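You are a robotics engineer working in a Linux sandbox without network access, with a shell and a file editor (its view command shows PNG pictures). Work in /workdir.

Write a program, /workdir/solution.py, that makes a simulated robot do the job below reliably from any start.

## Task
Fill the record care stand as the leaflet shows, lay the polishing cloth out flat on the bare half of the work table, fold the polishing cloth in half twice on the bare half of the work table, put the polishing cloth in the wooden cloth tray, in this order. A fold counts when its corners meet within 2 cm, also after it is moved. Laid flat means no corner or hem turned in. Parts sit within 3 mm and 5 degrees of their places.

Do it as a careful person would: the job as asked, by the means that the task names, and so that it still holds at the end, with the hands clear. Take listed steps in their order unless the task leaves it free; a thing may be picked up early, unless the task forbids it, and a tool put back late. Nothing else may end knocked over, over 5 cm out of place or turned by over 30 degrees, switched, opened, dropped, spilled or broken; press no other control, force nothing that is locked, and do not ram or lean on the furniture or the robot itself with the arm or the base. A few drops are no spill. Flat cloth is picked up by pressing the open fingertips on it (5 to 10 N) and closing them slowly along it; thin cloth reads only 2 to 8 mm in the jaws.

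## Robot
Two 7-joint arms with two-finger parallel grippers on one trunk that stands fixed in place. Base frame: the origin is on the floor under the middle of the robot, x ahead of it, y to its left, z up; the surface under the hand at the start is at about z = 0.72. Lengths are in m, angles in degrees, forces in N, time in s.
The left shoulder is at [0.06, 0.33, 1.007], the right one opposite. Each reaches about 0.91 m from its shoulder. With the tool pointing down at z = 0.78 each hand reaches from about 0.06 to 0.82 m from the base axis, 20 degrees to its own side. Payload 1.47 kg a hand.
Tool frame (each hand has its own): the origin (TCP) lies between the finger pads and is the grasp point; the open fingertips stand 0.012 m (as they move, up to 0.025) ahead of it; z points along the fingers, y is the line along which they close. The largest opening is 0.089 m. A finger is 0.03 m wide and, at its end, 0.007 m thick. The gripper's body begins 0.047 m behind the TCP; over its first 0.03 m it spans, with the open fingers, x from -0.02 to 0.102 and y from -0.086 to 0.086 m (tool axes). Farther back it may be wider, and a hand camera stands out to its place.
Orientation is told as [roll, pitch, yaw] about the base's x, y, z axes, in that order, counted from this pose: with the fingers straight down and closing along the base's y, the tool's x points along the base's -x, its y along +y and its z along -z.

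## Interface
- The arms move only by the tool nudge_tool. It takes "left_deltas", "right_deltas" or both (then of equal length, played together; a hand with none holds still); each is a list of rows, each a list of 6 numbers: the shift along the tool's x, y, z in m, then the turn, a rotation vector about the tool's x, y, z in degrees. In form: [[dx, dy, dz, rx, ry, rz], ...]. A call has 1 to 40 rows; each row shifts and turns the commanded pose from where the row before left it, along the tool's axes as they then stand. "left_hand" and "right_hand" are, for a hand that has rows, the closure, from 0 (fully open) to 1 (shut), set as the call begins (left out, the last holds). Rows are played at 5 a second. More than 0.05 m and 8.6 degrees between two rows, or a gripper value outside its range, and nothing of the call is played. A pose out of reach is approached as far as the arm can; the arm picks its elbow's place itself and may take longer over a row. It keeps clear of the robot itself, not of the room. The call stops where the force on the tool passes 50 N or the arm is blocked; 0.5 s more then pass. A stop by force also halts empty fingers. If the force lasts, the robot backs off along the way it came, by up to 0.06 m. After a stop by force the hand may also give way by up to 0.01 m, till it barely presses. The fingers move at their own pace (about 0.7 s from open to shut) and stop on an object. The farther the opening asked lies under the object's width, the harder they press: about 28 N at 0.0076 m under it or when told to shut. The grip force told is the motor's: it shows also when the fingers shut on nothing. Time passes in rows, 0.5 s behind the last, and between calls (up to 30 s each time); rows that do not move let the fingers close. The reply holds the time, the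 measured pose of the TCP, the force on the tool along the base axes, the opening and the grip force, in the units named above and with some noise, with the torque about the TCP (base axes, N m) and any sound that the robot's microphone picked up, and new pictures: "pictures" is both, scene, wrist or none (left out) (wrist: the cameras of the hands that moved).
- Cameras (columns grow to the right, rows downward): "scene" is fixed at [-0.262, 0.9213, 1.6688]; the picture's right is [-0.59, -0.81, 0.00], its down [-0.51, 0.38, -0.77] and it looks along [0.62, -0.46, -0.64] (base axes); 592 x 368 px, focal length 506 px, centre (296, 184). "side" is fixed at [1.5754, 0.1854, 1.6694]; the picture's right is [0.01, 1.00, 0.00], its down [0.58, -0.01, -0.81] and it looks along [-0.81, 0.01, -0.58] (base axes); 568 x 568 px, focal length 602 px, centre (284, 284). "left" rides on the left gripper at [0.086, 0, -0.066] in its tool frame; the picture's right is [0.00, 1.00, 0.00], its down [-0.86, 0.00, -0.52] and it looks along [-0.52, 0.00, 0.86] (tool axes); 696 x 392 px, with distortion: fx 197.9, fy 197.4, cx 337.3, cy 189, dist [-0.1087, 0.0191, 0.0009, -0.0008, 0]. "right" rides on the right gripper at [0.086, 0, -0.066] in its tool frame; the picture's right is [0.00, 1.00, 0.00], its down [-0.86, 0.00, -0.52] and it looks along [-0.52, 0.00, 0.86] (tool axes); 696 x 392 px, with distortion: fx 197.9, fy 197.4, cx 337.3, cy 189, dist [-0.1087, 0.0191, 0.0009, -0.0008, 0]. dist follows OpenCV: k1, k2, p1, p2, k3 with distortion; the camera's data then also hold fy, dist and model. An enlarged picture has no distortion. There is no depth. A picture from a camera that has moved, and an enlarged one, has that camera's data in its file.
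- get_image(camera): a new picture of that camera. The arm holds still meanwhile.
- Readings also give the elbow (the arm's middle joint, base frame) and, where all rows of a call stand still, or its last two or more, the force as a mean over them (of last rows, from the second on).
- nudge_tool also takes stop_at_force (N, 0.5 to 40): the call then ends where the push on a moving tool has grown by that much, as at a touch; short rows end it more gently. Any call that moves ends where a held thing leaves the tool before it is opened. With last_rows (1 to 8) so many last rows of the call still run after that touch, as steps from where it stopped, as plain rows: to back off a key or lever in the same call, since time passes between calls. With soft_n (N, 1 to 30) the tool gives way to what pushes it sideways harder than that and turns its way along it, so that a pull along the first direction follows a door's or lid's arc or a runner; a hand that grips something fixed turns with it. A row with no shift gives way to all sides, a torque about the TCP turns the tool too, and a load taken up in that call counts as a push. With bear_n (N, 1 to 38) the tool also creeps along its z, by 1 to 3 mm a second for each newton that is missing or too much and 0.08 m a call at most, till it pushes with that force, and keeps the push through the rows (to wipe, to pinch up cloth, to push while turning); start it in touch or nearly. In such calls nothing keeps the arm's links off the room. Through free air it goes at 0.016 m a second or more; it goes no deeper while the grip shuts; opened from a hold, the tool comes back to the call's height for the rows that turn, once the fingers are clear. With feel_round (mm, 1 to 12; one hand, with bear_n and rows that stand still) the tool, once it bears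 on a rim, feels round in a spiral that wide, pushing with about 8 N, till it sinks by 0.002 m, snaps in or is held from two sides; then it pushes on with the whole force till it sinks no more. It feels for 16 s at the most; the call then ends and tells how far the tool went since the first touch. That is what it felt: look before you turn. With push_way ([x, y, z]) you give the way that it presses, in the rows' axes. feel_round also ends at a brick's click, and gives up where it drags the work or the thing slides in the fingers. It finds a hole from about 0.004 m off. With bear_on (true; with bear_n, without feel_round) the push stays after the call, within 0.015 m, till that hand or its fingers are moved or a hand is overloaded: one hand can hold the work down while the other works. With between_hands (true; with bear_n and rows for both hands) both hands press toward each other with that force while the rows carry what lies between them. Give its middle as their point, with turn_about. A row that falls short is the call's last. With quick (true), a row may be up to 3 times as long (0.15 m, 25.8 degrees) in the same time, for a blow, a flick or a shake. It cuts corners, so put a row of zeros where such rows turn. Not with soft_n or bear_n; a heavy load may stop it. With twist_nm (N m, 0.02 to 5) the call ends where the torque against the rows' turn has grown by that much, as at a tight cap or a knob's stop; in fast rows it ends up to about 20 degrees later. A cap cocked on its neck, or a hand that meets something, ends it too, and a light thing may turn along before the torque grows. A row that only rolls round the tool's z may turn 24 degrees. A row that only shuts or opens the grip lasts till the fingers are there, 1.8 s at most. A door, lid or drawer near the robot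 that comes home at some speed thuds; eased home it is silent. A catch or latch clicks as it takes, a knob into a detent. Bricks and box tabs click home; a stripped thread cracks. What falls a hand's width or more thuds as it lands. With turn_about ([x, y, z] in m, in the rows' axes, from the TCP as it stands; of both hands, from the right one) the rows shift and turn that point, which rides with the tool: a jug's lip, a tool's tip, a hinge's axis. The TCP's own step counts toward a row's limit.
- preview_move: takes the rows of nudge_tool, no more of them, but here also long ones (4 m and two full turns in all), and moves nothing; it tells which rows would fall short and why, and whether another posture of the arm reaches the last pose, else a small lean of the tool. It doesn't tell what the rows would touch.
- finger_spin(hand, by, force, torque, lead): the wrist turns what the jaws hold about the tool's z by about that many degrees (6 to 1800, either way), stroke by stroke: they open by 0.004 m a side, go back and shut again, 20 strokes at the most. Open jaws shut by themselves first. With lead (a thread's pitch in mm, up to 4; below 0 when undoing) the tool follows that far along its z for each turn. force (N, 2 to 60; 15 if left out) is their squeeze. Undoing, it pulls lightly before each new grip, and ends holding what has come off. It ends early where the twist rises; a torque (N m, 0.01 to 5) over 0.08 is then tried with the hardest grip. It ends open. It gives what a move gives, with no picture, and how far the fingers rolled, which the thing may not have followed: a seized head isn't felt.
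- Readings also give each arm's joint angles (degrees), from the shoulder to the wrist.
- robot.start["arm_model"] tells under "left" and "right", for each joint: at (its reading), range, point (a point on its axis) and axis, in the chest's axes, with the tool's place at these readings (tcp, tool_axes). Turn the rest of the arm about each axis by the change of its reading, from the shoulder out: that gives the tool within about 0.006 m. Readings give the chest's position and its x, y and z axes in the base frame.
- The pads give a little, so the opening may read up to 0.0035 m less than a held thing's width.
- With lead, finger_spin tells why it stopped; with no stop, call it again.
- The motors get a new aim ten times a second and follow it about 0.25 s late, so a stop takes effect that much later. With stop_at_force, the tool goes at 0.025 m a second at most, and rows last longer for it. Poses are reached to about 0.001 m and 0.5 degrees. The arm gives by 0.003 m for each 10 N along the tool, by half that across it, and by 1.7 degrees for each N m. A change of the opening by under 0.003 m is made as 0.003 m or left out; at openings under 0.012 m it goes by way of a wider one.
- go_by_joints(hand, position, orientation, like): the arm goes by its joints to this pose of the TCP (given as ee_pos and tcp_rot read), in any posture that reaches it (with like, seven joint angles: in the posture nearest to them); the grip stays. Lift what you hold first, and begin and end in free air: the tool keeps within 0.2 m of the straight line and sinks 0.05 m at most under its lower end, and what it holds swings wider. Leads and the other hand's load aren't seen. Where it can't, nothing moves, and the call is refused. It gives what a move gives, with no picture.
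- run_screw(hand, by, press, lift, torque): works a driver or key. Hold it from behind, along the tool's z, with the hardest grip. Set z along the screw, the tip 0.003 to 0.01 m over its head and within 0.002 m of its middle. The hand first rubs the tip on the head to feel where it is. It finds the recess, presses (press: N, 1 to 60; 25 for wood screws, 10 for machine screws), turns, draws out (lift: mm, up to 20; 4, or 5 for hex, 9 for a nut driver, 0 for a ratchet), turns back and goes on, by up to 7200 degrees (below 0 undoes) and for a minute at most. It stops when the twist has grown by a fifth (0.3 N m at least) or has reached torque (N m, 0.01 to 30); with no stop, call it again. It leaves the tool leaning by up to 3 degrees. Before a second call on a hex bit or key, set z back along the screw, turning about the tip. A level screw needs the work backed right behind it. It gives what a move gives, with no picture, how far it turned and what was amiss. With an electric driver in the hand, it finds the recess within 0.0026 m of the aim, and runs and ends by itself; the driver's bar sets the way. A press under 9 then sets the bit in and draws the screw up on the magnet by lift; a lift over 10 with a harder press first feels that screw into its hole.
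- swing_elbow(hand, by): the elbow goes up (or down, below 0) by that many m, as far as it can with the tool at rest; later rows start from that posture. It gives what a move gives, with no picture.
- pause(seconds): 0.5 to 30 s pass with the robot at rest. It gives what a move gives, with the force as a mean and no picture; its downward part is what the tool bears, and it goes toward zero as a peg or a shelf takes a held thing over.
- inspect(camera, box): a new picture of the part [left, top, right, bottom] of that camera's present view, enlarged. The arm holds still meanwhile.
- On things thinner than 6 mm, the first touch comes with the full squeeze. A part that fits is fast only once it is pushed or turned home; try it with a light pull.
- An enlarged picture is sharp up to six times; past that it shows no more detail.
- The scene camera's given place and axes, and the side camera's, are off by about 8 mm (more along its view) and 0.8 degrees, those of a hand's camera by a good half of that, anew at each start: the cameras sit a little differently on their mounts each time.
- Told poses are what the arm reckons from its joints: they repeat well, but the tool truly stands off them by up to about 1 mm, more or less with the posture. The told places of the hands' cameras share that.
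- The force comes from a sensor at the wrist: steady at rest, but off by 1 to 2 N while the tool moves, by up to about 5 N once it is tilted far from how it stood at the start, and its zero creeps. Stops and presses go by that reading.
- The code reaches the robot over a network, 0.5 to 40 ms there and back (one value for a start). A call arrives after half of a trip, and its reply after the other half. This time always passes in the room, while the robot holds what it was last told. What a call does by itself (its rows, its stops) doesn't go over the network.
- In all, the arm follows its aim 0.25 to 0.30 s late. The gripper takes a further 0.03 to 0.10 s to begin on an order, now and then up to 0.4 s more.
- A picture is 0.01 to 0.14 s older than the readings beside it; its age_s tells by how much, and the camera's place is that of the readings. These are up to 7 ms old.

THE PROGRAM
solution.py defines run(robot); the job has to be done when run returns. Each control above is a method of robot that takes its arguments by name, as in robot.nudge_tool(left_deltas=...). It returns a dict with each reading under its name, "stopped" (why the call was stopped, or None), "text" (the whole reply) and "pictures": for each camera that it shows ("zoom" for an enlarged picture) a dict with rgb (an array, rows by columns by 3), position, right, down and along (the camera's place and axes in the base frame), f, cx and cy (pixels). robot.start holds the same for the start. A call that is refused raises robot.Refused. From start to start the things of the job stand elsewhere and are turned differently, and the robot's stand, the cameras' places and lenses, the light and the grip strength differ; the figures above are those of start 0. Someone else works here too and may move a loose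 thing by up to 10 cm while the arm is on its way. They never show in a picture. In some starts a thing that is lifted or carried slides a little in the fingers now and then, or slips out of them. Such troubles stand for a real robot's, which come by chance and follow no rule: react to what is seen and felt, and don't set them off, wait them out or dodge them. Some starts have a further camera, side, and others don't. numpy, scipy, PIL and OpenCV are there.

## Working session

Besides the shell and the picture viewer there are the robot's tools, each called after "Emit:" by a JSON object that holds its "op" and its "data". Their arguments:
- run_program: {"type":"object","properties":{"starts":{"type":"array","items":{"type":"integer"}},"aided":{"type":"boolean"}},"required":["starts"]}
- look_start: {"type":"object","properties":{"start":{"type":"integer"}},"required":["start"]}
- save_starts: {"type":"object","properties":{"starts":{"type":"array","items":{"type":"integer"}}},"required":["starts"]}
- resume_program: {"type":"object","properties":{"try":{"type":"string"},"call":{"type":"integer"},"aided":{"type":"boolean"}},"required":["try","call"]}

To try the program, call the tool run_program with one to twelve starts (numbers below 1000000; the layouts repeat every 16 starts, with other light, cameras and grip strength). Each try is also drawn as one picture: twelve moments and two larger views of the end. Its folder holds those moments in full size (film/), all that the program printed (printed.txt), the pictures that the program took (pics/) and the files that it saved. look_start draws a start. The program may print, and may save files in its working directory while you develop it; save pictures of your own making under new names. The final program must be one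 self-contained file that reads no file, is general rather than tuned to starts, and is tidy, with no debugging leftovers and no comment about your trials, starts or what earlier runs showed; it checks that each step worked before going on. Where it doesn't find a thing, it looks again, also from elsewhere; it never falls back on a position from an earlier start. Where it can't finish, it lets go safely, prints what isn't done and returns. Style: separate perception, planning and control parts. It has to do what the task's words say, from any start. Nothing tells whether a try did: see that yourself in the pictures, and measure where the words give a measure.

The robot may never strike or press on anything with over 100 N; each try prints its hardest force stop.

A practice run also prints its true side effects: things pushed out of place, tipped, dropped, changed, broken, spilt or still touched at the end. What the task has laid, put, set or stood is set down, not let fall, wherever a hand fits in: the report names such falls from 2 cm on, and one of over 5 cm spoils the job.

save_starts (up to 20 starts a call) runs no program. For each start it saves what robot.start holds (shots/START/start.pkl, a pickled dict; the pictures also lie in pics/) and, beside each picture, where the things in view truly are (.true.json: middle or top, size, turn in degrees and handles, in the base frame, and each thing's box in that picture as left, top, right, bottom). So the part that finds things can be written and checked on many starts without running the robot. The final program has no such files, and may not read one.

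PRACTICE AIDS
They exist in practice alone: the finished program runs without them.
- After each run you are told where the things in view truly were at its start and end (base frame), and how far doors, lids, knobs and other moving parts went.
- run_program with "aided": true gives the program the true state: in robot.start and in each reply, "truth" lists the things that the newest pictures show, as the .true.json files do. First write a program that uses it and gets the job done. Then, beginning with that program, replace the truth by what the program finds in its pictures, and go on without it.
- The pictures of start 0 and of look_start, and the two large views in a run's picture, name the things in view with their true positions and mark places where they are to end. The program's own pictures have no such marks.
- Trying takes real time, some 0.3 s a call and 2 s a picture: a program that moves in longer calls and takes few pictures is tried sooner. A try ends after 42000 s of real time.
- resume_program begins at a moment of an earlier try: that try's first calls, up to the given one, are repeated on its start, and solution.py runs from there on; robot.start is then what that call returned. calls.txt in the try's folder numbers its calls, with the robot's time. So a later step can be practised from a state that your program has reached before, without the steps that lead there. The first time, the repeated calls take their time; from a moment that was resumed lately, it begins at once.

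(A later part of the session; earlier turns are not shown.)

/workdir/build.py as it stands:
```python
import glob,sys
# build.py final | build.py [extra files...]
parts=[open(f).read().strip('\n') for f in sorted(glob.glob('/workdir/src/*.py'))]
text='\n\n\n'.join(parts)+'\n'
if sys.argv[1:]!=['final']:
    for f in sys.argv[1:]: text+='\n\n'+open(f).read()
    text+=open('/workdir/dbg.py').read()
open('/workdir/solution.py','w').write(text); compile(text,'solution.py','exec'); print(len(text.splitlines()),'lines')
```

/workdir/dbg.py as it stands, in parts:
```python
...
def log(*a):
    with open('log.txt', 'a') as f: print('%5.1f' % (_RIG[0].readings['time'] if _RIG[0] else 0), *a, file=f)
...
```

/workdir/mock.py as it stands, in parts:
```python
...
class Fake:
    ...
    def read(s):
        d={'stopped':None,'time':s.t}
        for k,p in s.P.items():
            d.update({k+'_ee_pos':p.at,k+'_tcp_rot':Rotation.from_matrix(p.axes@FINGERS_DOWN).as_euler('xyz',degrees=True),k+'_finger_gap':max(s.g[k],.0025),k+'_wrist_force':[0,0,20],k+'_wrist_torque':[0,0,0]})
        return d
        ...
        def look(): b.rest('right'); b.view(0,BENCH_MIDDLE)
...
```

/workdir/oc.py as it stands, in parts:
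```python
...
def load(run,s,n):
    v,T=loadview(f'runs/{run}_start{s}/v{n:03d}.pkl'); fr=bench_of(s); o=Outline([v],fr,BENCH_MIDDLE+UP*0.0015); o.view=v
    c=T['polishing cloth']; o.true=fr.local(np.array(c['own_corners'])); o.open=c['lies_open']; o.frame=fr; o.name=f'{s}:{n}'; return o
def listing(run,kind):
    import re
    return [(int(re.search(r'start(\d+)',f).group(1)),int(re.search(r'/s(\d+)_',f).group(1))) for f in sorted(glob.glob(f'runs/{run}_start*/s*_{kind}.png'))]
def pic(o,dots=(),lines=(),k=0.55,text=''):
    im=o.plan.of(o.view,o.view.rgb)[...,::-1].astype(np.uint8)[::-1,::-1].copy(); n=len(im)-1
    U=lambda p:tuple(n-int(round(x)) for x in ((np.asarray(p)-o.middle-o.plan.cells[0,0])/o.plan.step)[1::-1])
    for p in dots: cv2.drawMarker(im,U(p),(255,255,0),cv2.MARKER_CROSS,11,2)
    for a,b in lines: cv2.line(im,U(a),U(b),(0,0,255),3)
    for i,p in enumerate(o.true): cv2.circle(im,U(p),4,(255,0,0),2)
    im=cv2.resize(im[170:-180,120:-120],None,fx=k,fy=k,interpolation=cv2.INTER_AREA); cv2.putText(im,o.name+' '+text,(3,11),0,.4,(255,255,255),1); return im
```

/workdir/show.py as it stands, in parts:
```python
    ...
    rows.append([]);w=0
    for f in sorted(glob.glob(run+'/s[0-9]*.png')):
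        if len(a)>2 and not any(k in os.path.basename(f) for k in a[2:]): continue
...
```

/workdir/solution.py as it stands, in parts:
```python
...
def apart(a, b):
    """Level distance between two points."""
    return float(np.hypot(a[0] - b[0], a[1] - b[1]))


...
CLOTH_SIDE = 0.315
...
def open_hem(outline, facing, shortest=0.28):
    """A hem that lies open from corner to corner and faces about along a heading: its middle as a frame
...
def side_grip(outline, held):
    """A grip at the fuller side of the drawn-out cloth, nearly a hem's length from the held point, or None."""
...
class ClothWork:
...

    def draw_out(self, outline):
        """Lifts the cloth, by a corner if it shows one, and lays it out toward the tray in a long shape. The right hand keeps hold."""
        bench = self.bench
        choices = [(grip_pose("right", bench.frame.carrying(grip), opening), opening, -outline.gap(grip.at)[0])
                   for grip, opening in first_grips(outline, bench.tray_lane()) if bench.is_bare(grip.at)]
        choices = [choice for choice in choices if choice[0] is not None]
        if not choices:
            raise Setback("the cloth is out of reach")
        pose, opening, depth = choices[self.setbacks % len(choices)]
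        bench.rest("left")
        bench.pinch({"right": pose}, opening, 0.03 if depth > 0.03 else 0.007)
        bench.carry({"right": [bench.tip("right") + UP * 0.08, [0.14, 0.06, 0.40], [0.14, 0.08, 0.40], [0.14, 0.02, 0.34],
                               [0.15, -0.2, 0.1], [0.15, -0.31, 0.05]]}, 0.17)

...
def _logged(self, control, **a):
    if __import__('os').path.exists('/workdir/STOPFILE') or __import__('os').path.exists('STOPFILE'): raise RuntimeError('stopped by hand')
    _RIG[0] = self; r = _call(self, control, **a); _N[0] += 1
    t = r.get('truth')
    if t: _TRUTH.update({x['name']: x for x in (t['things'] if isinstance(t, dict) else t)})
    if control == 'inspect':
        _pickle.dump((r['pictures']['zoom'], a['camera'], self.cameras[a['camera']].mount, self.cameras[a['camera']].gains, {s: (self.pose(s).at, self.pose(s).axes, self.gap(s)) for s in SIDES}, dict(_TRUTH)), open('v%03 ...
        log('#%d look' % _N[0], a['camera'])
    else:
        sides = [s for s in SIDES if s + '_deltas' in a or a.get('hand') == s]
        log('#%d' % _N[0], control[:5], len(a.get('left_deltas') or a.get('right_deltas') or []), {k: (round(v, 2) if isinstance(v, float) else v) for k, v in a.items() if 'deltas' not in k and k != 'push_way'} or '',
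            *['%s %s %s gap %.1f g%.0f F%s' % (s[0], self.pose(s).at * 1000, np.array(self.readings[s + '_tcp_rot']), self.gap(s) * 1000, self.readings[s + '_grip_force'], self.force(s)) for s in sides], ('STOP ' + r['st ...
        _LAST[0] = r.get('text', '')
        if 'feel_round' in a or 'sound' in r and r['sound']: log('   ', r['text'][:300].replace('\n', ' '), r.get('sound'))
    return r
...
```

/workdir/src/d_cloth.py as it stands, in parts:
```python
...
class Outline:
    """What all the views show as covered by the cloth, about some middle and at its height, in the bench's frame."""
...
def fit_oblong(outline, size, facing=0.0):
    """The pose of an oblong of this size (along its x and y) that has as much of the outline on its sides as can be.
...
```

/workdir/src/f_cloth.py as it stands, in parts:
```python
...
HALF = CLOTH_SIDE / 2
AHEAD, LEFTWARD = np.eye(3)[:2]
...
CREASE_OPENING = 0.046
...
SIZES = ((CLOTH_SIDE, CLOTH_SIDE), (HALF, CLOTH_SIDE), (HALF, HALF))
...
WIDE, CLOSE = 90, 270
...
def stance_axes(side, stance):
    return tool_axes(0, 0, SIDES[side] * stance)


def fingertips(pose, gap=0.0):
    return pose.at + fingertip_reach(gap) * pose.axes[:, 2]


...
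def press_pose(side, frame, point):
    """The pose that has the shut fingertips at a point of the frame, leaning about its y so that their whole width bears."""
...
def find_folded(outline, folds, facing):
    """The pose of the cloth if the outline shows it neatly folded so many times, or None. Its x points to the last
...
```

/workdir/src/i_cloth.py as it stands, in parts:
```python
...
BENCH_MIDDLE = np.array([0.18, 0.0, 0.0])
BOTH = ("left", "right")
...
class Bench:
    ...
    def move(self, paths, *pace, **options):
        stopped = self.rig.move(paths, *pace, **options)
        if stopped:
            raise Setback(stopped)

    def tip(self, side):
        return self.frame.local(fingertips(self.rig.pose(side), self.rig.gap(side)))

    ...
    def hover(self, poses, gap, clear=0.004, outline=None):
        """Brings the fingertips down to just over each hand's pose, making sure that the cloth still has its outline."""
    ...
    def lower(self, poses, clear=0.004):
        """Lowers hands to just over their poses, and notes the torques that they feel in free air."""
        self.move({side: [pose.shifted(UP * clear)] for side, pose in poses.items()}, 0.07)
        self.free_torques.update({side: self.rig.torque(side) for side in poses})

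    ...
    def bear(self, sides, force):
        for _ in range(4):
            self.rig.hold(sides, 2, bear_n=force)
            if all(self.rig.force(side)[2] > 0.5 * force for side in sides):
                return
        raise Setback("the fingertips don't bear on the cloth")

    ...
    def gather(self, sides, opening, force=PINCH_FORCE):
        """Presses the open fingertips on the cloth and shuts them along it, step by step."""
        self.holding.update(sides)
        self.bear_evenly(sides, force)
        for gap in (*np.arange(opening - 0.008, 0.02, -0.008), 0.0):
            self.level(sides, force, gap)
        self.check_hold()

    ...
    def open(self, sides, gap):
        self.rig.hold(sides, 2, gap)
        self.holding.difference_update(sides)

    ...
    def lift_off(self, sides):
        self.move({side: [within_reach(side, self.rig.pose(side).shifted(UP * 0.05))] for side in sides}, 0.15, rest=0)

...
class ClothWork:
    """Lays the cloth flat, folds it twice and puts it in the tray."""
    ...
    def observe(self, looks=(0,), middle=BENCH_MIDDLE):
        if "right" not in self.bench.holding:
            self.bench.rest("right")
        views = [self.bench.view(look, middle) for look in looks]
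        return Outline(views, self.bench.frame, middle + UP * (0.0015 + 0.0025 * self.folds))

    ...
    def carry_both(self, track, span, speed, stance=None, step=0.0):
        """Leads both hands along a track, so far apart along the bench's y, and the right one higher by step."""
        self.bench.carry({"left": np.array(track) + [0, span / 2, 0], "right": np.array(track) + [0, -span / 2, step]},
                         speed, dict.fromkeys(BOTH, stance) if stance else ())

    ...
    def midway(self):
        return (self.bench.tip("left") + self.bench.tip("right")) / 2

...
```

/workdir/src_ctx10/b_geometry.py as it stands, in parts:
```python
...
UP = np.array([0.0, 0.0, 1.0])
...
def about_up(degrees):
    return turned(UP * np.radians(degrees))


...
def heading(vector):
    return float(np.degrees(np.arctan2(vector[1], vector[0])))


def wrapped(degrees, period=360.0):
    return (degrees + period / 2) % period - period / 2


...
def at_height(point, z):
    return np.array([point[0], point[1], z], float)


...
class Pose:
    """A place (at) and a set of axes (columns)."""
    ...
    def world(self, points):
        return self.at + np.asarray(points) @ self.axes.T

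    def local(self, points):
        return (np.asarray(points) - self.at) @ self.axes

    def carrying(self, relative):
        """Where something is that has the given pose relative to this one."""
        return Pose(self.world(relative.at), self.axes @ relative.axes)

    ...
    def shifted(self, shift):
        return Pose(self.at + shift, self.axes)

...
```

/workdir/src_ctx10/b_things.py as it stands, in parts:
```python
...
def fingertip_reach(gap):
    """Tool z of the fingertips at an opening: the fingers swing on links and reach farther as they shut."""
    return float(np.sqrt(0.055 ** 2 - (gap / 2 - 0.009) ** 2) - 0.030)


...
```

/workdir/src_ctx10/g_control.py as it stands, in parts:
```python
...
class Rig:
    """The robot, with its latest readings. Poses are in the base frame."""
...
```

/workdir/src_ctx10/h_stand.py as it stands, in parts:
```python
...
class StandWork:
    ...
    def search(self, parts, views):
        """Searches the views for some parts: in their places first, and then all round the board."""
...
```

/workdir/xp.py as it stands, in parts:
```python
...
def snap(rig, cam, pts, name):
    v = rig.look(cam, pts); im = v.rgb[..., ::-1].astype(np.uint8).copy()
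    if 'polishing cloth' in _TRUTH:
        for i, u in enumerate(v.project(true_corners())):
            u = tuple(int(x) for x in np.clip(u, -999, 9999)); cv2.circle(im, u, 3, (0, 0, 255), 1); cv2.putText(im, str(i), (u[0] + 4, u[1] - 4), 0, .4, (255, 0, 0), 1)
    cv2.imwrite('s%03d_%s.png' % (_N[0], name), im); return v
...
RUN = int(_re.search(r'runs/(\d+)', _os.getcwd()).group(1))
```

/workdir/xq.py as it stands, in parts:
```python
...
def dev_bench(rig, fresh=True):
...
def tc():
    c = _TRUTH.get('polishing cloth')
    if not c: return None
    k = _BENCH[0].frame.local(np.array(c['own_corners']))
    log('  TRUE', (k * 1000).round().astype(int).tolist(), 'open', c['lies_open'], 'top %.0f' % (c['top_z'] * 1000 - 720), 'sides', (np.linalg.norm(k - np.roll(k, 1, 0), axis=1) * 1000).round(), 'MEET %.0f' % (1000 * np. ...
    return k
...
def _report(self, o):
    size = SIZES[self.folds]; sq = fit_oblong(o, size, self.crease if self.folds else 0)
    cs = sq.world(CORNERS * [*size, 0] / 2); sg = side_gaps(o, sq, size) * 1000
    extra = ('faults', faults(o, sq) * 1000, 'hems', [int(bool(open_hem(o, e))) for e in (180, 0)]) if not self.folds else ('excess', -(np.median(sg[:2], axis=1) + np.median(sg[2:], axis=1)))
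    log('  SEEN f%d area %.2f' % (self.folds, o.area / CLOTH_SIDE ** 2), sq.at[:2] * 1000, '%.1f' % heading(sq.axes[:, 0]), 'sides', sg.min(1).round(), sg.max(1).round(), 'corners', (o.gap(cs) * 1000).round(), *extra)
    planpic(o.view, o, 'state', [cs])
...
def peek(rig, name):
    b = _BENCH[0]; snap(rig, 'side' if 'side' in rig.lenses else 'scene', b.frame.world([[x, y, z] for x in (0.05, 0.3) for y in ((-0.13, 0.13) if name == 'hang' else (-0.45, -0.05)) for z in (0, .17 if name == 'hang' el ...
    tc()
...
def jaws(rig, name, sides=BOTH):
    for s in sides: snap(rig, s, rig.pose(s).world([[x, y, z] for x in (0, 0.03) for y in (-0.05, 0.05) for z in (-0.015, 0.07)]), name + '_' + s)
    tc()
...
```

View /workdir/v/a.png

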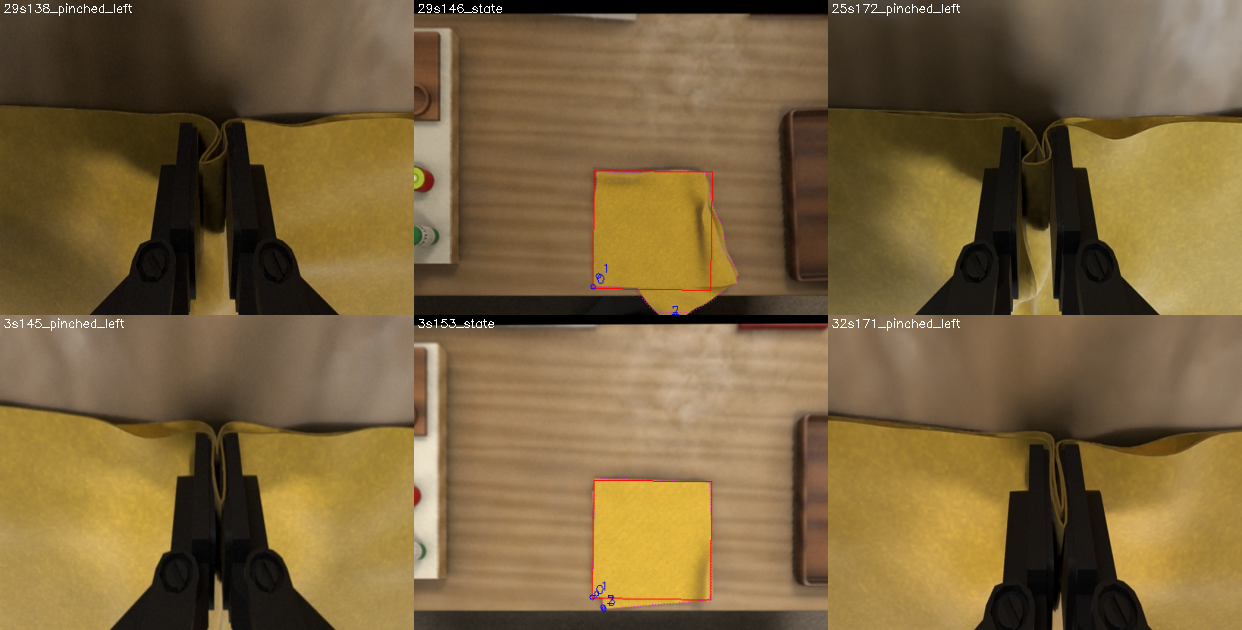

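```bash
cd /workdir && cp -r src src_ctx11 && cat > e3.py <<'EOF'
def cp(side, line, y, opening):
    axes = stance_axes(side, CLOSE)
    return line.carrying(Pose(y * LEFTWARD - fingertip_reach(opening) * axes[:, 2], axes))
def wide(rig, name, side='left'):
    snap(rig, side, rig.pose(side).world([[x, y, z] for x in (-0.03, 0.03) for y in (-0.085, 0.085) for z in (-0.015, 0.09)]), name); tc()
def zipper(c, packet, xs=(0.02, -0.02, -0.055), force=8):
    b = c.bench
    for i, x in enumerate(xs):
        pose = press_pose('right', b.frame, packet.world([x, -(HALF / 2 - 0.012), 0]))
        if i == 0: b.hover({'right': pose}, 0.0, 0.03)
        else: b.move({'right': [c.rig.pose('right').shifted(UP * 0.028), pose.shifted(UP * 0.03)]}, 0.12, rest=0)
        b.move({'right': [pose.shifted(UP * 0.012)]}, 0.06, rest=0)
        b.bear(['right'], force); log('  pressed', b.tip('right') * 1000)
    b.lift_off(['right'])
def finish_fold(c, step):
    b = c.bench
    span, middle, lane = c.span() - 0.001, at_height(c.midway(), 0), c.midway() * LEFTWARD
    c.carry_both([middle + UP * 0.06, middle + UP * 0.15, lane + [-0.04, 0, 0.15]], span, 0.15, CLOSE, step)
    c.carry_both(lane + [[-0.04, 0, 0.05], [0.0, 0, 0.025], [0.05, 0, 0.008], [0.15, 0, 0.004]], span, 0.12, CLOSE, step)
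    b.open(BOTH, 0.018); c.folds, c.crease = 2, 0.0
    c.carry_both([c.midway() + UP * 0.06], span, 0.15, CLOSE)
    c.carry_both([c.midway() + UP * 0.04], 0.28, 0.2, CLOSE)
    o = c.observe(); c.report(o)
    return fit_oblong(o, SIZES[2], 0.0)
def trial(c, yr, yl, fr, lifts, opening, fl, step):
    b, rig = c.bench, c.rig
    c.folds, c.crease = 1, -90.0
    o = Outline([rig.look("left", b.frame.world(BENCH_MIDDLE + [[x, y, 0] for x in (-0.21, 0.2) for y in (-0.27, 0.27)]))], b.frame, BENCH_MIDDLE + UP * 0.004)
    c.report(o); strip = find_folded(o, 1, -90.0)
    line = b.frame.carrying(strip).carrying(Pose(np.zeros(3), about_up(90)))
    ridge, gathering = cp('right', line, -yr, CREASE_OPENING), cp('left', line, yl, opening)
    b.hover({"left": gathering.shifted(UP * 0.04), "right": ridge}, CREASE_OPENING)
    b.gather(['right'], CREASE_OPENING, fr); jaws(rig, 'ridge', ['right'])
    drift = line.axes[:, 0] * line.local(fingertips(rig.pose("right")))[0]; log('  drift', drift * 1000)
    base = rig.pose('right')
    for h in lifts:
        b.move({"right": [base.shifted(UP * h)], "left": [gathering.shifted(drift + UP * 0.045)]}, 0.06, {"left": opening}); wide(rig, 'tent%d' % (h * 1000))
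    b.lower({"left": gathering.shifted(drift)}); wide(rig, 'low')
    b.gather(['left'], opening, fl); c.peek('pinched')
    return finish_fold(c, step)
def run(robot):
    rig = Rig(robot); b = dev_bench(rig, False); c = ClothWork(rig, b)
    p = trial(c, 0.070, 0.050, 15, (0.013, 0.028), 0.064, 6, 0.0165)
EOF
python build.py xp.py xq.py e3.py
```

```text
2312 lines
```

Emit:
{"op": "resume_program", "data": {"try": "083_start29", "call": 116, "aided": true}}

```text
start 29: the program ran to its end; ended at 296 s after 36 calls; force stops 0; side effects: none; picture: runs/084_start29/film.png
truly, at the start (base frame, m): record wash bottle middle [0.48, 0.465, 0.8], turned -90.0 degrees; stylus fluid vial middle [0.4, 0.285, 0.78], turned -90.0 degrees; record weight middle [0.475, 0.38, 0.766], turned -90.0 degrees; single adaptor middle [0.398, 0.346, 0.754], turned -90.0 degrees; velvet record brush middle [0.397, 0.446, 0.763], turned -86.0 degrees; bubble level middle [0.47, 0.295, 0.757], turned -90.0 degrees; polishing cloth middle [0.504, 0.084, 0.742], its own corners [[0.524, 0.063, 0.721], [0.586, 0.018, 0.725], [0.5, 0.124, 0.721], [0.398, 0.106, 0.721]], 21% lying open; bare half of the work table top [0.6, 0.31, 0.72], turned -90.0 degrees; tray top [0.458, -0.29, 0.725], turned -88.0 degrees; cream care board middle [0.515, 0.38, 0.734], turned -90.0 degrees; record care stand middle [0.6, 0.38, 0.76], turned -90.0 degrees
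truly, at the end (base frame, m): record wash bottle middle [0.48, 0.465, 0.8], turned -90.0 degrees; stylus fluid vial middle [0.4, 0.285, 0.78], turned -90.0 degrees; record weight middle [0.475, 0.38, 0.766], turned -90.0 degrees; single adaptor middle [0.398, 0.346, 0.754], turned -90.0 degrees; velvet record brush middle [0.397, 0.446, 0.763], turned -86.0 degrees; bubble level middle [0.47, 0.295, 0.757], turned -90.0 degrees; polishing cloth middle [0.414, 0.007, 0.722], its own corners [[0.342, 0.086, 0.729], [0.343, 0.078, 0.721], [0.342, 0.085, 0.722], [0.344, 0.081, 0.728]], 26% lying open; bare half of the work table top [0.6, 0.31, 0.72], turned -90.0 degrees; tray top [0.458, -0.29, 0.725], turned -88.0 degrees; wooden cloth tray middle [0.458, -0.29, 0.731], turned -88.0 degrees
truly, parts that move: badge die slide slides from 0 (shut) to 100 (open) mm: 0 at the start, 0 to 0 on the way, 0 at the end; badge press plunger slides from 0 (shut) to 31 (open) mm: -0 at the start, -0 to -0 on the way, -0 at the end
```

```bash
cd /workdir; grep -E "TRUE|SEEN|drift|GAPS|_hand': 1.0, 'bear|Trace|Error" runs/084_start29/log.txt | cut -c1-200; cat > al.py <<'EOF'
import glob,cv2,numpy as np,sys
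# al.py RUN scale cols [pattern] -> all s*.png of the run
run,k,cols=sys.argv[1],float(sys.argv[2]),int(sys.argv[3]); pat=sys.argv[4:] or ['']; ims=[]
for d in sorted(glob.glob(f'runs/{run}_start*'),key=lambda d:int(d.split('start')[1])):
  for f in sorted(glob.glob(d+'/s[0-9]*.png')):
    if not any(p in f.split('/')[-1] for p in pat): continue
    i=cv2.imread(f); i=cv2.resize(i,(int(461*k),int((351 if 'state' in f or 'kite' in f else 300)*k)),interpolation=cv2.INTER_AREA)
    i=np.vstack([i,np.zeros((int(351*k)-len(i),i.shape[1],3),np.uint8)]); cv2.putText(i,d.split('start')[1]+f.split('/')[-1][:-4],(3,12),0,.4,(255,255,255),1); ims.append(i)
ims+=[0*ims[0]]*(-len(ims)%cols)
cv2.imwrite('v/a.png',np.vstack([np.hstack(ims[i:i+cols]) for i in range(0,len(ims),cols)]))
EOF
python al.py 084 0.9 3 ridge tent low pinched s03
```

```text
224.7   SEEN f1 area 0.50 [173.4 -41.3] -87.1 sides [-3. -3. -3. -3.] [3. 2. 3. 2.] corners [-0.  2.  2.  6.] excess [-0.1  2.1]
224.7   TRUE [[12, 27, 7], [321, 32, 17], [326, 42, 1], [15, 24, 6]] open 0.5 top 17 sides [  4. 309.  20. 312.] MEET 314
251.7 #12 nudge 3 {'right_hand': 1.0, 'bear_n': 15} r [499.2 -65.6 746. ] [ 0.  -0.2 92.6] gap 3.2 g8 F[ 1.6  0.  13.2] 
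251.7   TRUE [[15, 10, 7], [321, 21, 17], [327, 30, 1], [19, 7, 6]] open 0.48 top 17 sides [  5. 306.  19. 309.] MEET 313
251.7   drift [3.  0.1 0. ]
253.5   TRUE [[15, 11, 7], [319, 17, 17], [326, 27, 1], [18, 8, 6]] open 0.48 top 21 sides [  4. 304.  20. 309.] MEET 311
255.4   TRUE [[19, 8, 7], [317, 16, 17], [324, 26, 1], [22, 6, 6]] open 0.47 top 45 sides [  4. 298.  20. 303.] MEET 306
257.4   TRUE [[19, 8, 7], [317, 16, 17], [324, 26, 1], [22, 6, 6]] open 0.47 top 44 sides [  4. 298.  20. 303.] MEET 306
267.1 #27 nudge 3 {'left_hand': 1.0, 'bear_n': 6} l [494.7  53.  746.8] [ -0.2  -0.1 -87.4] gap 4.1 g9 F[-0.3  0.1  6.1] 
267.1   GAPS pinched [4.1, 3.2]
267.1   TRUE [[49, 29, 7], [291, 30, 17], [297, 40, 1], [50, 25, 6]] open 0.4 top 45 sides [  4. 242.  20. 247.] MEET 248
296.3   SEEN f2 area 0.25 [ 97.8 -39.3] -1.5 sides [-3. -2. -3. -2.] [-1.  2. -1.  2.] corners [-0.  3.  3.  1.] excess [3.8 0.6]
296.3   TRUE [[22, 41, 9], [23, 33, 1], [22, 40, 2], [24, 36, 8]] open 0.26 top 11 sides [ 5. 11.  7.  7.] MEET 11
```

View /workdir/v/a.png

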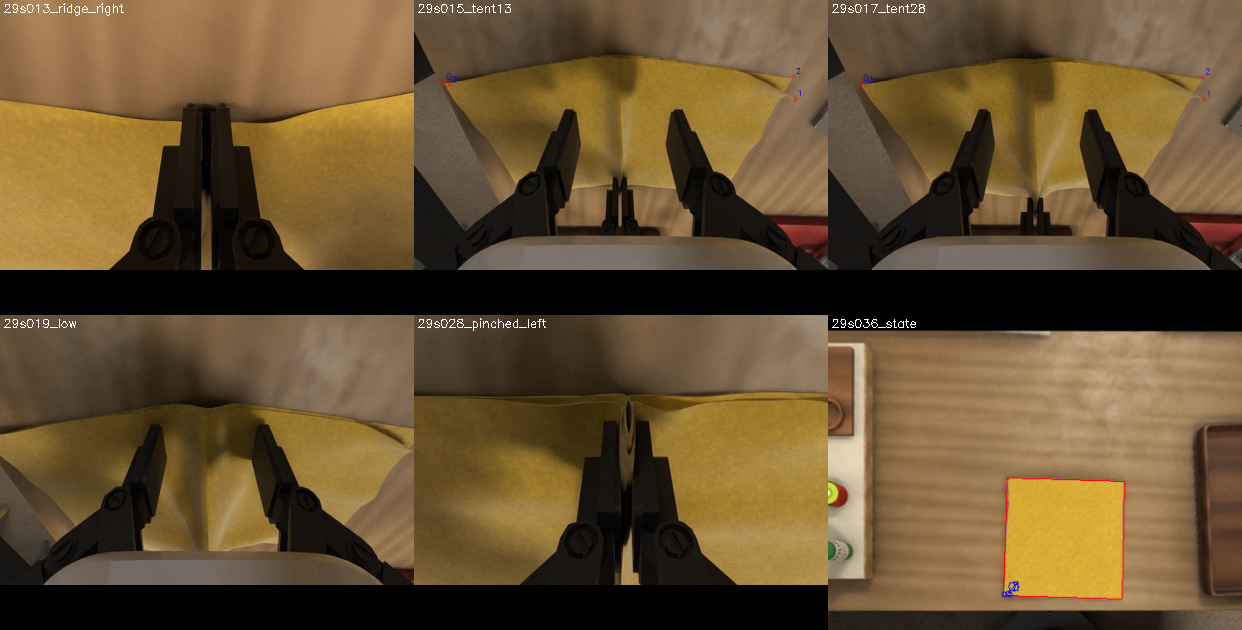

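```bash
cd /workdir; cat oc.py mock.py; for s in 3 13 25 29 30 32; do awk '/> lay_by_near/{f=1} f&&/SEEN/{print; getline; print; f=0}' runs/083_start$s/log.txt | cut -c1-230; done
```

```text
# offline outlines: states(run) -> list of (start, call, kind, Outline, true corners, open)
from lib import *
def bench_of(s):
    d=pickle.load(open('cache/bench%d.pkl'%s,'rb')); return Pose(d[2],d[3])
def load(run,s,n):
    v,T=loadview(f'runs/{run}_start{s}/v{n:03d}.pkl'); fr=bench_of(s); o=Outline([v],fr,BENCH_MIDDLE+UP*0.0015); o.view=v
    c=T['polishing cloth']; o.true=fr.local(np.array(c['own_corners'])); o.open=c['lies_open']; o.frame=fr; o.name=f'{s}:{n}'; return o
def listing(run,kind):
    import re
    return [(int(re.search(r'start(\d+)',f).group(1)),int(re.search(r'/s(\d+)_',f).group(1))) for f in sorted(glob.glob(f'runs/{run}_start*/s*_{kind}.png'))]
def pic(o,dots=(),lines=(),k=0.55,text=''):
    im=o.plan.of(o.view,o.view.rgb)[...,::-1].astype(np.uint8)[::-1,::-1].copy(); n=len(im)-1
    U=lambda p:tuple(n-int(round(x)) for x in ((np.asarray(p)-o.middle-o.plan.cells[0,0])/o.plan.step)[1::-1])
    for p in dots: cv2.drawMarker(im,U(p),(255,255,0),cv2.MARKER_CROSS,11,2)
    for a,b in lines: cv2.line(im,U(a),U(b),(0,0,255),3)
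    for i,p in enumerate(o.true): cv2.circle(im,U(p),4,(255,0,0),2)
    im=cv2.resize(im[170:-180,120:-120],None,fx=k,fy=k,interpolation=cv2.INTER_AREA); cv2.putText(im,o.name+' '+text,(3,11),0,.4,(255,255,255),1); return im
# dry run of the cloth moves against a kinematic mock
from oc import *
class Fake:
    def __init__(s):
        s.P={k:Pose(v.at,v.axes) for k,v in RESTING.items()}; s.g={'left':.08,'right':.08}; s.t=0; s.worst={}; s.tag=''; s.start={**s.read(),'pictures':{}}
    def read(s):
        d={'stopped':None,'time':s.t}
        for k,p in s.P.items():
            d.update({k+'_ee_pos':p.at,k+'_tcp_rot':Rotation.from_matrix(p.axes@FINGERS_DOWN).as_euler('xyz',degrees=True),k+'_finger_gap':max(s.g[k],.0025),k+'_wrist_force':[0,0,20],k+'_wrist_torque':[0,0,0]})
        return d
    def nudge_tool(s,**a):
        n=len(a.get('left_deltas') or a.get('right_deltas')); s.t+=n*.2+.5; assert 1<=n<=40
        for i in range(n):
            for k in s.P:
                if k+'_hand' in a: s.g[k]=(1-a[k+'_hand'])*WIDEST_GAP
                if k+'_deltas' in a:
                    r=np.array(a[k+'_deltas'][i]); assert np.linalg.norm(r[:3])<=.05 and np.linalg.norm(r[3:])<=8.6,(r,s.tag)
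                    p=s.P[k]=s.P[k].carrying(Pose(r[:3],turned(np.radians(r[3:])))); w=s.worst.setdefault(s.tag,[0,999,0,0,9])
                    w[:4]=max(w[0],stretch(k,p)),min(w[1],wrist_turn(k,p)),max(w[2],wrist_turn(k,p)),max(w[3],np.degrees(np.arccos(-p.axes[2,2]-1e-9)))
            w[4]=min(w[4],np.linalg.norm(s.P['left'].at-s.P['right'].at))
        return s.read()
def make(edge,y):
    f=Fake(); rig=Rig(f); rig.look=lambda *a:None
    b=Bench(rig,Body(BOARD,[edge+.195,y,.72],np.eye(3))); b.frame=Pose([edge,y-.33,.72]); b.tray=Body(TRAY,b.frame.world([.13,-.36,0]),np.eye(3))
    c=ClothWork(rig,b); c.report=c.peek=c.note=lambda *a:None; return f,b,c
Outline.disagreement=lambda *a:0
if __name__=='__main__':
    O={k:load('082',*k) for k in [(18,115),(18,131),(19,155),(27,180),(18,147),(18,178),(29,175)]}
    for lay in [(.47,.48),(.47,.38),(.32,.38),(.32,.53)]:
        f,b,c=make(*lay); seq=[]
        def obs(looks=(0,),middle=BENCH_MIDDLE):
            if 'right' not in b.holding: b.rest('right')
            for l in looks: b.view(l,middle)
            return O[seq.pop(0)]
        c.observe=obs; sq=fit_oblong(O[18,178],SIZES[0]); print(lay)
        def go(tag,fn): f.tag=tag; t=f.t; fn(); w=f.worst[tag]; print('  %-8s %3.0fs stretch %.3f turn %3.0f..%3.0f lean %2.0f apart %.3f'%(tag,f.t-t,*w))
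        def look(): b.rest('right'); b.view(0,BENCH_MIDDLE)
        seq[:]=[(18,115),(18,131),(19,155),(27,180),(18,147)]; go('spread',lambda:c.spread(O[18,115])); assert not seq; look()
        go('near',lambda:c.lay_by_near_hem(hem_pinches(b.frame,O[18,147],180))); look()
        go('smooth',lambda:c.smooth(O[18,178],sq)); look()
        for e in (180,0):
            h=hem_pinches(b.frame,O[18,178],e)
            if h: go('comb%d'%e,lambda:c.comb_out(h)); look()
        go('pull',lambda:c.pull_in(O[29,175])); look()
        go('fold1',lambda:c.fold_first(O[18,178],sq)); look()
        go('shift',lambda:c.shift(Pose([.08,0,0]),Pose([HALF+.018,-.04,0],about_up(-90)))); look()
        go('fold2',lambda:c.fold_second(O[18,178],Pose([HALF+.018,-.04,0],about_up(-90)))); look()
        go('away',lambda:c.put_away(O[18,178],b.tray_lane().carrying(Pose([-(TRAY_ROOM+HALF)/2-.04,0,0]))))
170.6   SEEN f0 area 1.01 [158.4   6. ] 3.3 sides [-4. -3. -4. -3.] [0. 1. 1. 3.] corners [0. 3. 3. 3.] faults [3.1 3.5 5.  3.1] hems [1, 1]
170.6   TRUE [[10, -161, 1], [-4, 152, 3], [306, 170, 1], [326, -140, 1]] open 1.0 top 10 sides [317. 313. 312. 311.] MEET 445
394.2   SEEN f0 area 1.00 [145.7  -6.1] 0.8 sides [-3. -2. -5. -2.] [2. 2. 1. 7.] corners [ 4.  2. 13.  4.] faults [ 3.6  3.7 13.3  4.3] hems [1, 0]
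394.2   TRUE [[310, -160, 1], [-5, -164, -1], [-10, 144, 0], [289, 136, 1]] open 0.98 top 14 sides [297. 315. 308. 299.] MEET 441
164.5   SEEN f0 area 0.99 [155.5   0.9] 3.1 sides [-3. -3. -4. -3.] [ 2.  2.  9. 10.] corners [ 2.  9. 11.  2.] faults [ 4.4 11.  11.6  5.2] hems [1, 1]
164.5   TRUE [[7, -164, 1], [-9, 147, 1], [306, 156, 1], [316, -136, 6]] open 0.96 top 16 sides [310. 311. 315. 292.] MEET 438
168.5   SEEN f0 area 1.00 [153.5   2.9] 4.2 sides [-3. -3. -4. -3.] [3. 5. 2. 8.] corners [2. 3. 8. 8.] faults [4.4 6.7 9.6 7.5] hems [1, 1]
168.5   TRUE [[10, -168, 1], [-3, 141, 16], [302, 163, 1], [315, -139, 11]] open 0.98 top 16 sides [306. 310. 306. 302.] MEET 441
170.1   SEEN f0 area 1.00 [163.6  -1. ] 0.2 sides [-3. -3. -3. -3.] [3. 3. 3. 2.] corners [2. 8. 5. 5.] faults [2.1 7.6 5.3 5.4] hems [1, 1]
170.1   TRUE [[8, -159, 1], [11, 153, 3], [315, 156, 1], [319, -149, 6]] open 0.99 top 15 sides [311. 312. 304. 305.] MEET 440
166.5   SEEN f0 area 0.99 [153.3   9.5] 3.8 sides [-3. -3. -4. -3.] [2. 5. 5. 9.] corners [ 1.  5. 11.  5.] faults [ 3.6  7.5 11.   5.3] hems [1, 1]
166.5   TRUE [[8, -160, 1], [-8, 151, 4], [303, 162, 1], [317, -131, 12]] open 0.97 top 15 sides [311. 311. 311. 294.] MEET 437
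```

```bash
cd /workdir && python build.py final >/dev/null && cp solution.py /tmp/final_try.py && python build.py xp.py xq.py e3.py && cat > t1.py <<'EOF'
from oc import *
import re
ims=[]
for s,n in listing('083','kite'):
    o=load('083',s,n); L=open(f'runs/083_start{s}/log.txt').read()
    pre=L[:L.index('#%d look'%n)]; last=re.findall(r'> (\w+)',pre)[-1]
    held=np.array([.15,-.31,0]) if last=='draw_out' else None
    if last=='draw_out':
        g=side_grip(o,held); print(s,n,'kite reach %.0f'%(1000*np.linalg.norm(o.points-held,axis=1).max()),'area %.2f'%(o.area/CLOTH_SIDE**2),g and round(1000*apart(g.at,held)), 'true',np.sort(np.linalg.norm(o.true-held,axis=1)*1000).round())
    else:
        h=open_hem(o,180); ims.append(pic(o,lines=[h[0].world([[0,-h[1]/2,0],[0,h[1]/2,0]])] if h else [],k=.5))
ims+=[0*ims[0]]*(-len(ims)%6); cv2.imwrite('v/a.png',np.vstack([np.hstack(ims[i:i+6]) for i in range(0,len(ims),6)]))
EOF
head -20 lib.py; python t1.py
```

```text
2312 lines
import glob,pickle,json,time,sys,os
for _f in sorted(glob.glob('/workdir/src/*.py')): exec(compile(open(_f).read(),_f,'exec'))
np.set_printoptions(precision=2,suppress=True,linewidth=170)
def draw(view,bs,k=1.0):
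    im=cv2.resize(view.rgb[...,::-1].astype(np.uint8),None,fx=k,fy=k,interpolation=cv2.INTER_CUBIC)
    for b in bs:
        m=EdgeMatches(view,b,[o for o in bs if o is not b],0.001)
        for u,w in zip(view.project(b.world(m.points)),m.weights): cv2.circle(im,tuple(int(x) for x in np.round((u+.5)*k-.5)),1 if k>1 else 0,(0,255,0) if w>.3 else (255,0,255),-1)
    return im
def undist(p):
    if 'dist' not in p: return p
    K=np.array([[p['f'],0,p['cx']-.5],[0,p['fy'],p['cy']-.5],[0,0,1]]); K2=K.copy(); K2[0,0]=K2[1,1]=p['f']*.88
    q=dict(p); q['rgb']=cv2.undistort(p['rgb'],K,np.array(p['dist']),None,K2); q['f']=K2[0,0]; return q
def loadview(f):
    z,name,mount,gains,hands,T=pickle.load(open(f,'rb')); c=Camera(); c.mount=mount; c.gains=gains
    scr=[Body(hand_shape(g,s!=name),a,R) for s,(a,R,g) in hands.items()]
    v=View(z,c,scr); v.hands=hands; return v,T
def truebody(shape,t): return Body(shape,[*t['centre'][:2],t['foot_top_z'][0]],about_up(t['yaw']+90))
def sheet(ims,cols,out='v/a.png'):
    h=max(i.shape[0] for i in ims);w=max(i.shape[1] for i in ims); M=np.zeros((h*((len(ims)+cols-1)//cols),w*cols,3),np.uint8)
1 34 kite reach 328 area 0.42 275 true [ 41. 144. 242. 328.]
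1 69 kite reach 195 area 0.23 155 true [105. 122. 139. 196.]
1 114 kite reach 280 area 0.39 245 true [ 57. 114. 258. 279.]
1 194 kite reach 262 area 0.38 230 true [ 50. 146. 227. 257.]
13 34 kite reach 348 area 0.43 275 true [ 66. 206. 263. 348.]
13 79 kite reach 302 area 0.42 260 true [ 49. 222. 236. 267.]
13 155 kite reach 289 area 0.33 260 true [ 44. 171. 236. 275.]
18 35 kite reach 332 area 0.41 275 true [ 48. 174. 259. 333.]
18 88 kite reach 319 area 0.31 275 true [ 66. 253. 267. 294.]
18 165 kite reach 288 area 0.41 245 true [ 49. 122. 140. 279.]
25 35 kite reach 315 area 0.37 260 true [ 53. 211. 255. 321.]
25 211 kite reach 183 area 0.27 None true [ 61. 107. 124. 130.]
29 34 kite reach 315 area 0.38 275 true [ 44. 205. 268. 297.]
29 174 kite reach 238 area 0.30 215 true [ 46.  68. 209. 236.]
3 37 kite reach 344 area 0.35 275 true [ 73. 258. 295. 301.]
3 175 kite reach 168 area 0.25 None true [101. 104. 104. 153.]
30 35 kite reach 339 area 0.45 275 true [ 56. 175. 261. 338.]
30 169 kite reach 174 area 0.10 None true [ 46.  47.  57. 176.]
32 35 kite reach 310 area 0.34 275 true [ 50. 229. 272. 287.]
```

View /workdir/v/a.png

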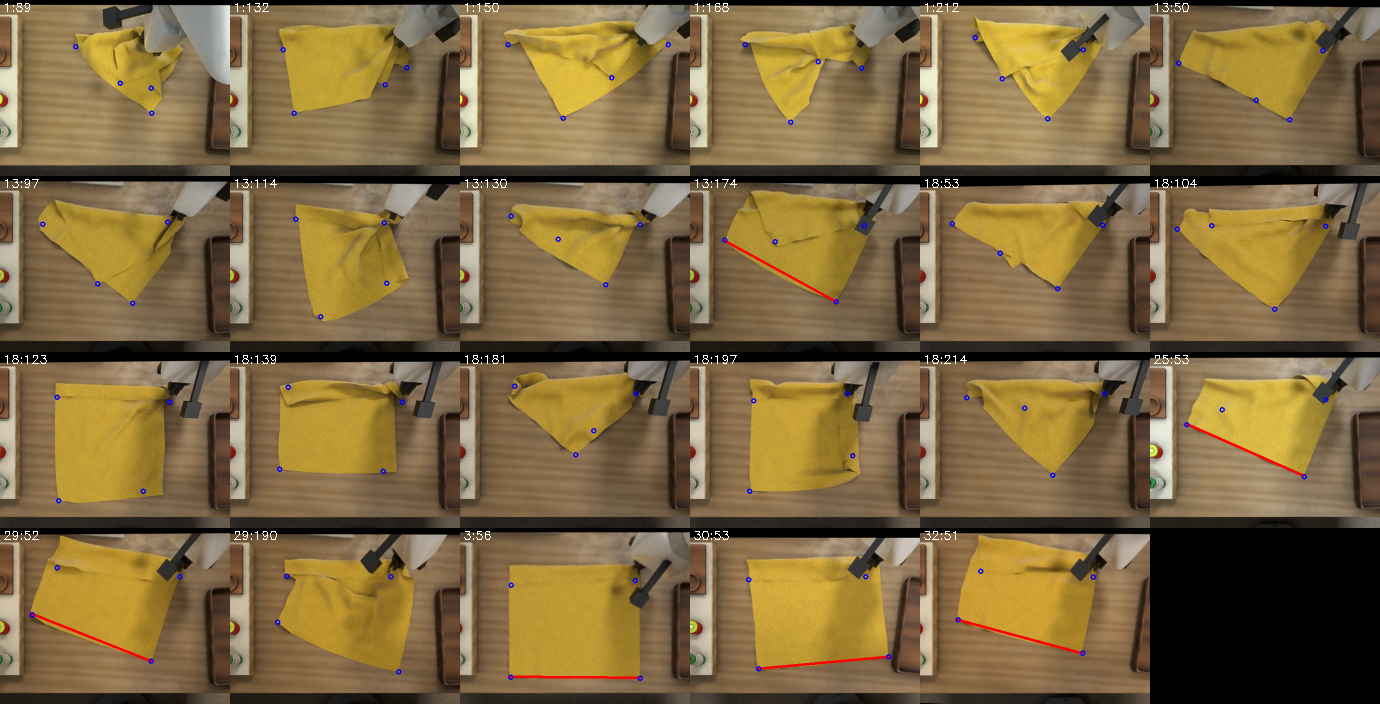

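```bash
cd /workdir && cat > t2.py <<'EOF'
from oc import *
import re
ims=[]
for s in (1,3,13,18,25,29,30,32):
    L=open(f'runs/083_start{s}/log.txt').read(); i=L.index('> draw_out'); n=int(re.findall(r'#(\d+) look',L[:i])[-1]); o=load('083',s,n)
    m=re.search(r"'right_hand': 1.0, 'bear_n': 10\} r \[([^]]*)\] \[([^]]*)\]",L[i:]); at=np.array(m.group(1).split(),float)/1000; yaw=float(m.group(2).split()[2])
    p=o.frame.local(at); k=np.linalg.norm(o.true[:,:2]-p[:2],axis=1).argmin(); ex=heading(p-o.true[k])
    j=i+L[i:].index('look left'); y2=float(re.findall(r" r \[[^]]*\] \[([^]]*)\]",L[i:j])[-1].split()[2])
    n2=[c for t,c in listing('083','kite') if t==s][0]; o2=load('083',s,n2); g=side_grip(o2,np.array([.15,-.31,0]))
    print(s,'corner',k,'d %.0f'%(1000*apart(p,o.true[k])),'exit %.0f'%ex,'camera %.0f'%wrapped(yaw+180),'-> at kite: exit %.0f camera %.0f'%(wrapped(ex+y2-yaw),wrapped(y2+180)))
    ims.append(pic(o2,dots=[g.at],k=.7,text='exit %.0f'%wrapped(ex+y2-yaw)))
cv2.imwrite('v/a.png',np.vstack([np.hstack(ims[i:i+4]) for i in range(0,len(ims),4)]))
EOF
python t2.py
```

```text
1 corner 3 d 27 exit -32 camera 142 -> at kite: exit -32 camera 142
3 corner 3 d 25 exit -34 camera 156 -> at kite: exit -33 camera 156
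13 corner 3 d 27 exit -37 camera 136 -> at kite: exit -37 camera 136
18 corner 3 d 27 exit -39 camera 138 -> at kite: exit -39 camera 138
25 corner 3 d 29 exit -37 camera 139 -> at kite: exit -37 camera 139
29 corner 3 d 27 exit -38 camera 137 -> at kite: exit -38 camera 137
30 corner 3 d 27 exit -36 camera 139 -> at kite: exit -35 camera 139
32 corner 3 d 25 exit -39 camera 136 -> at kite: exit -39 camera 136
```

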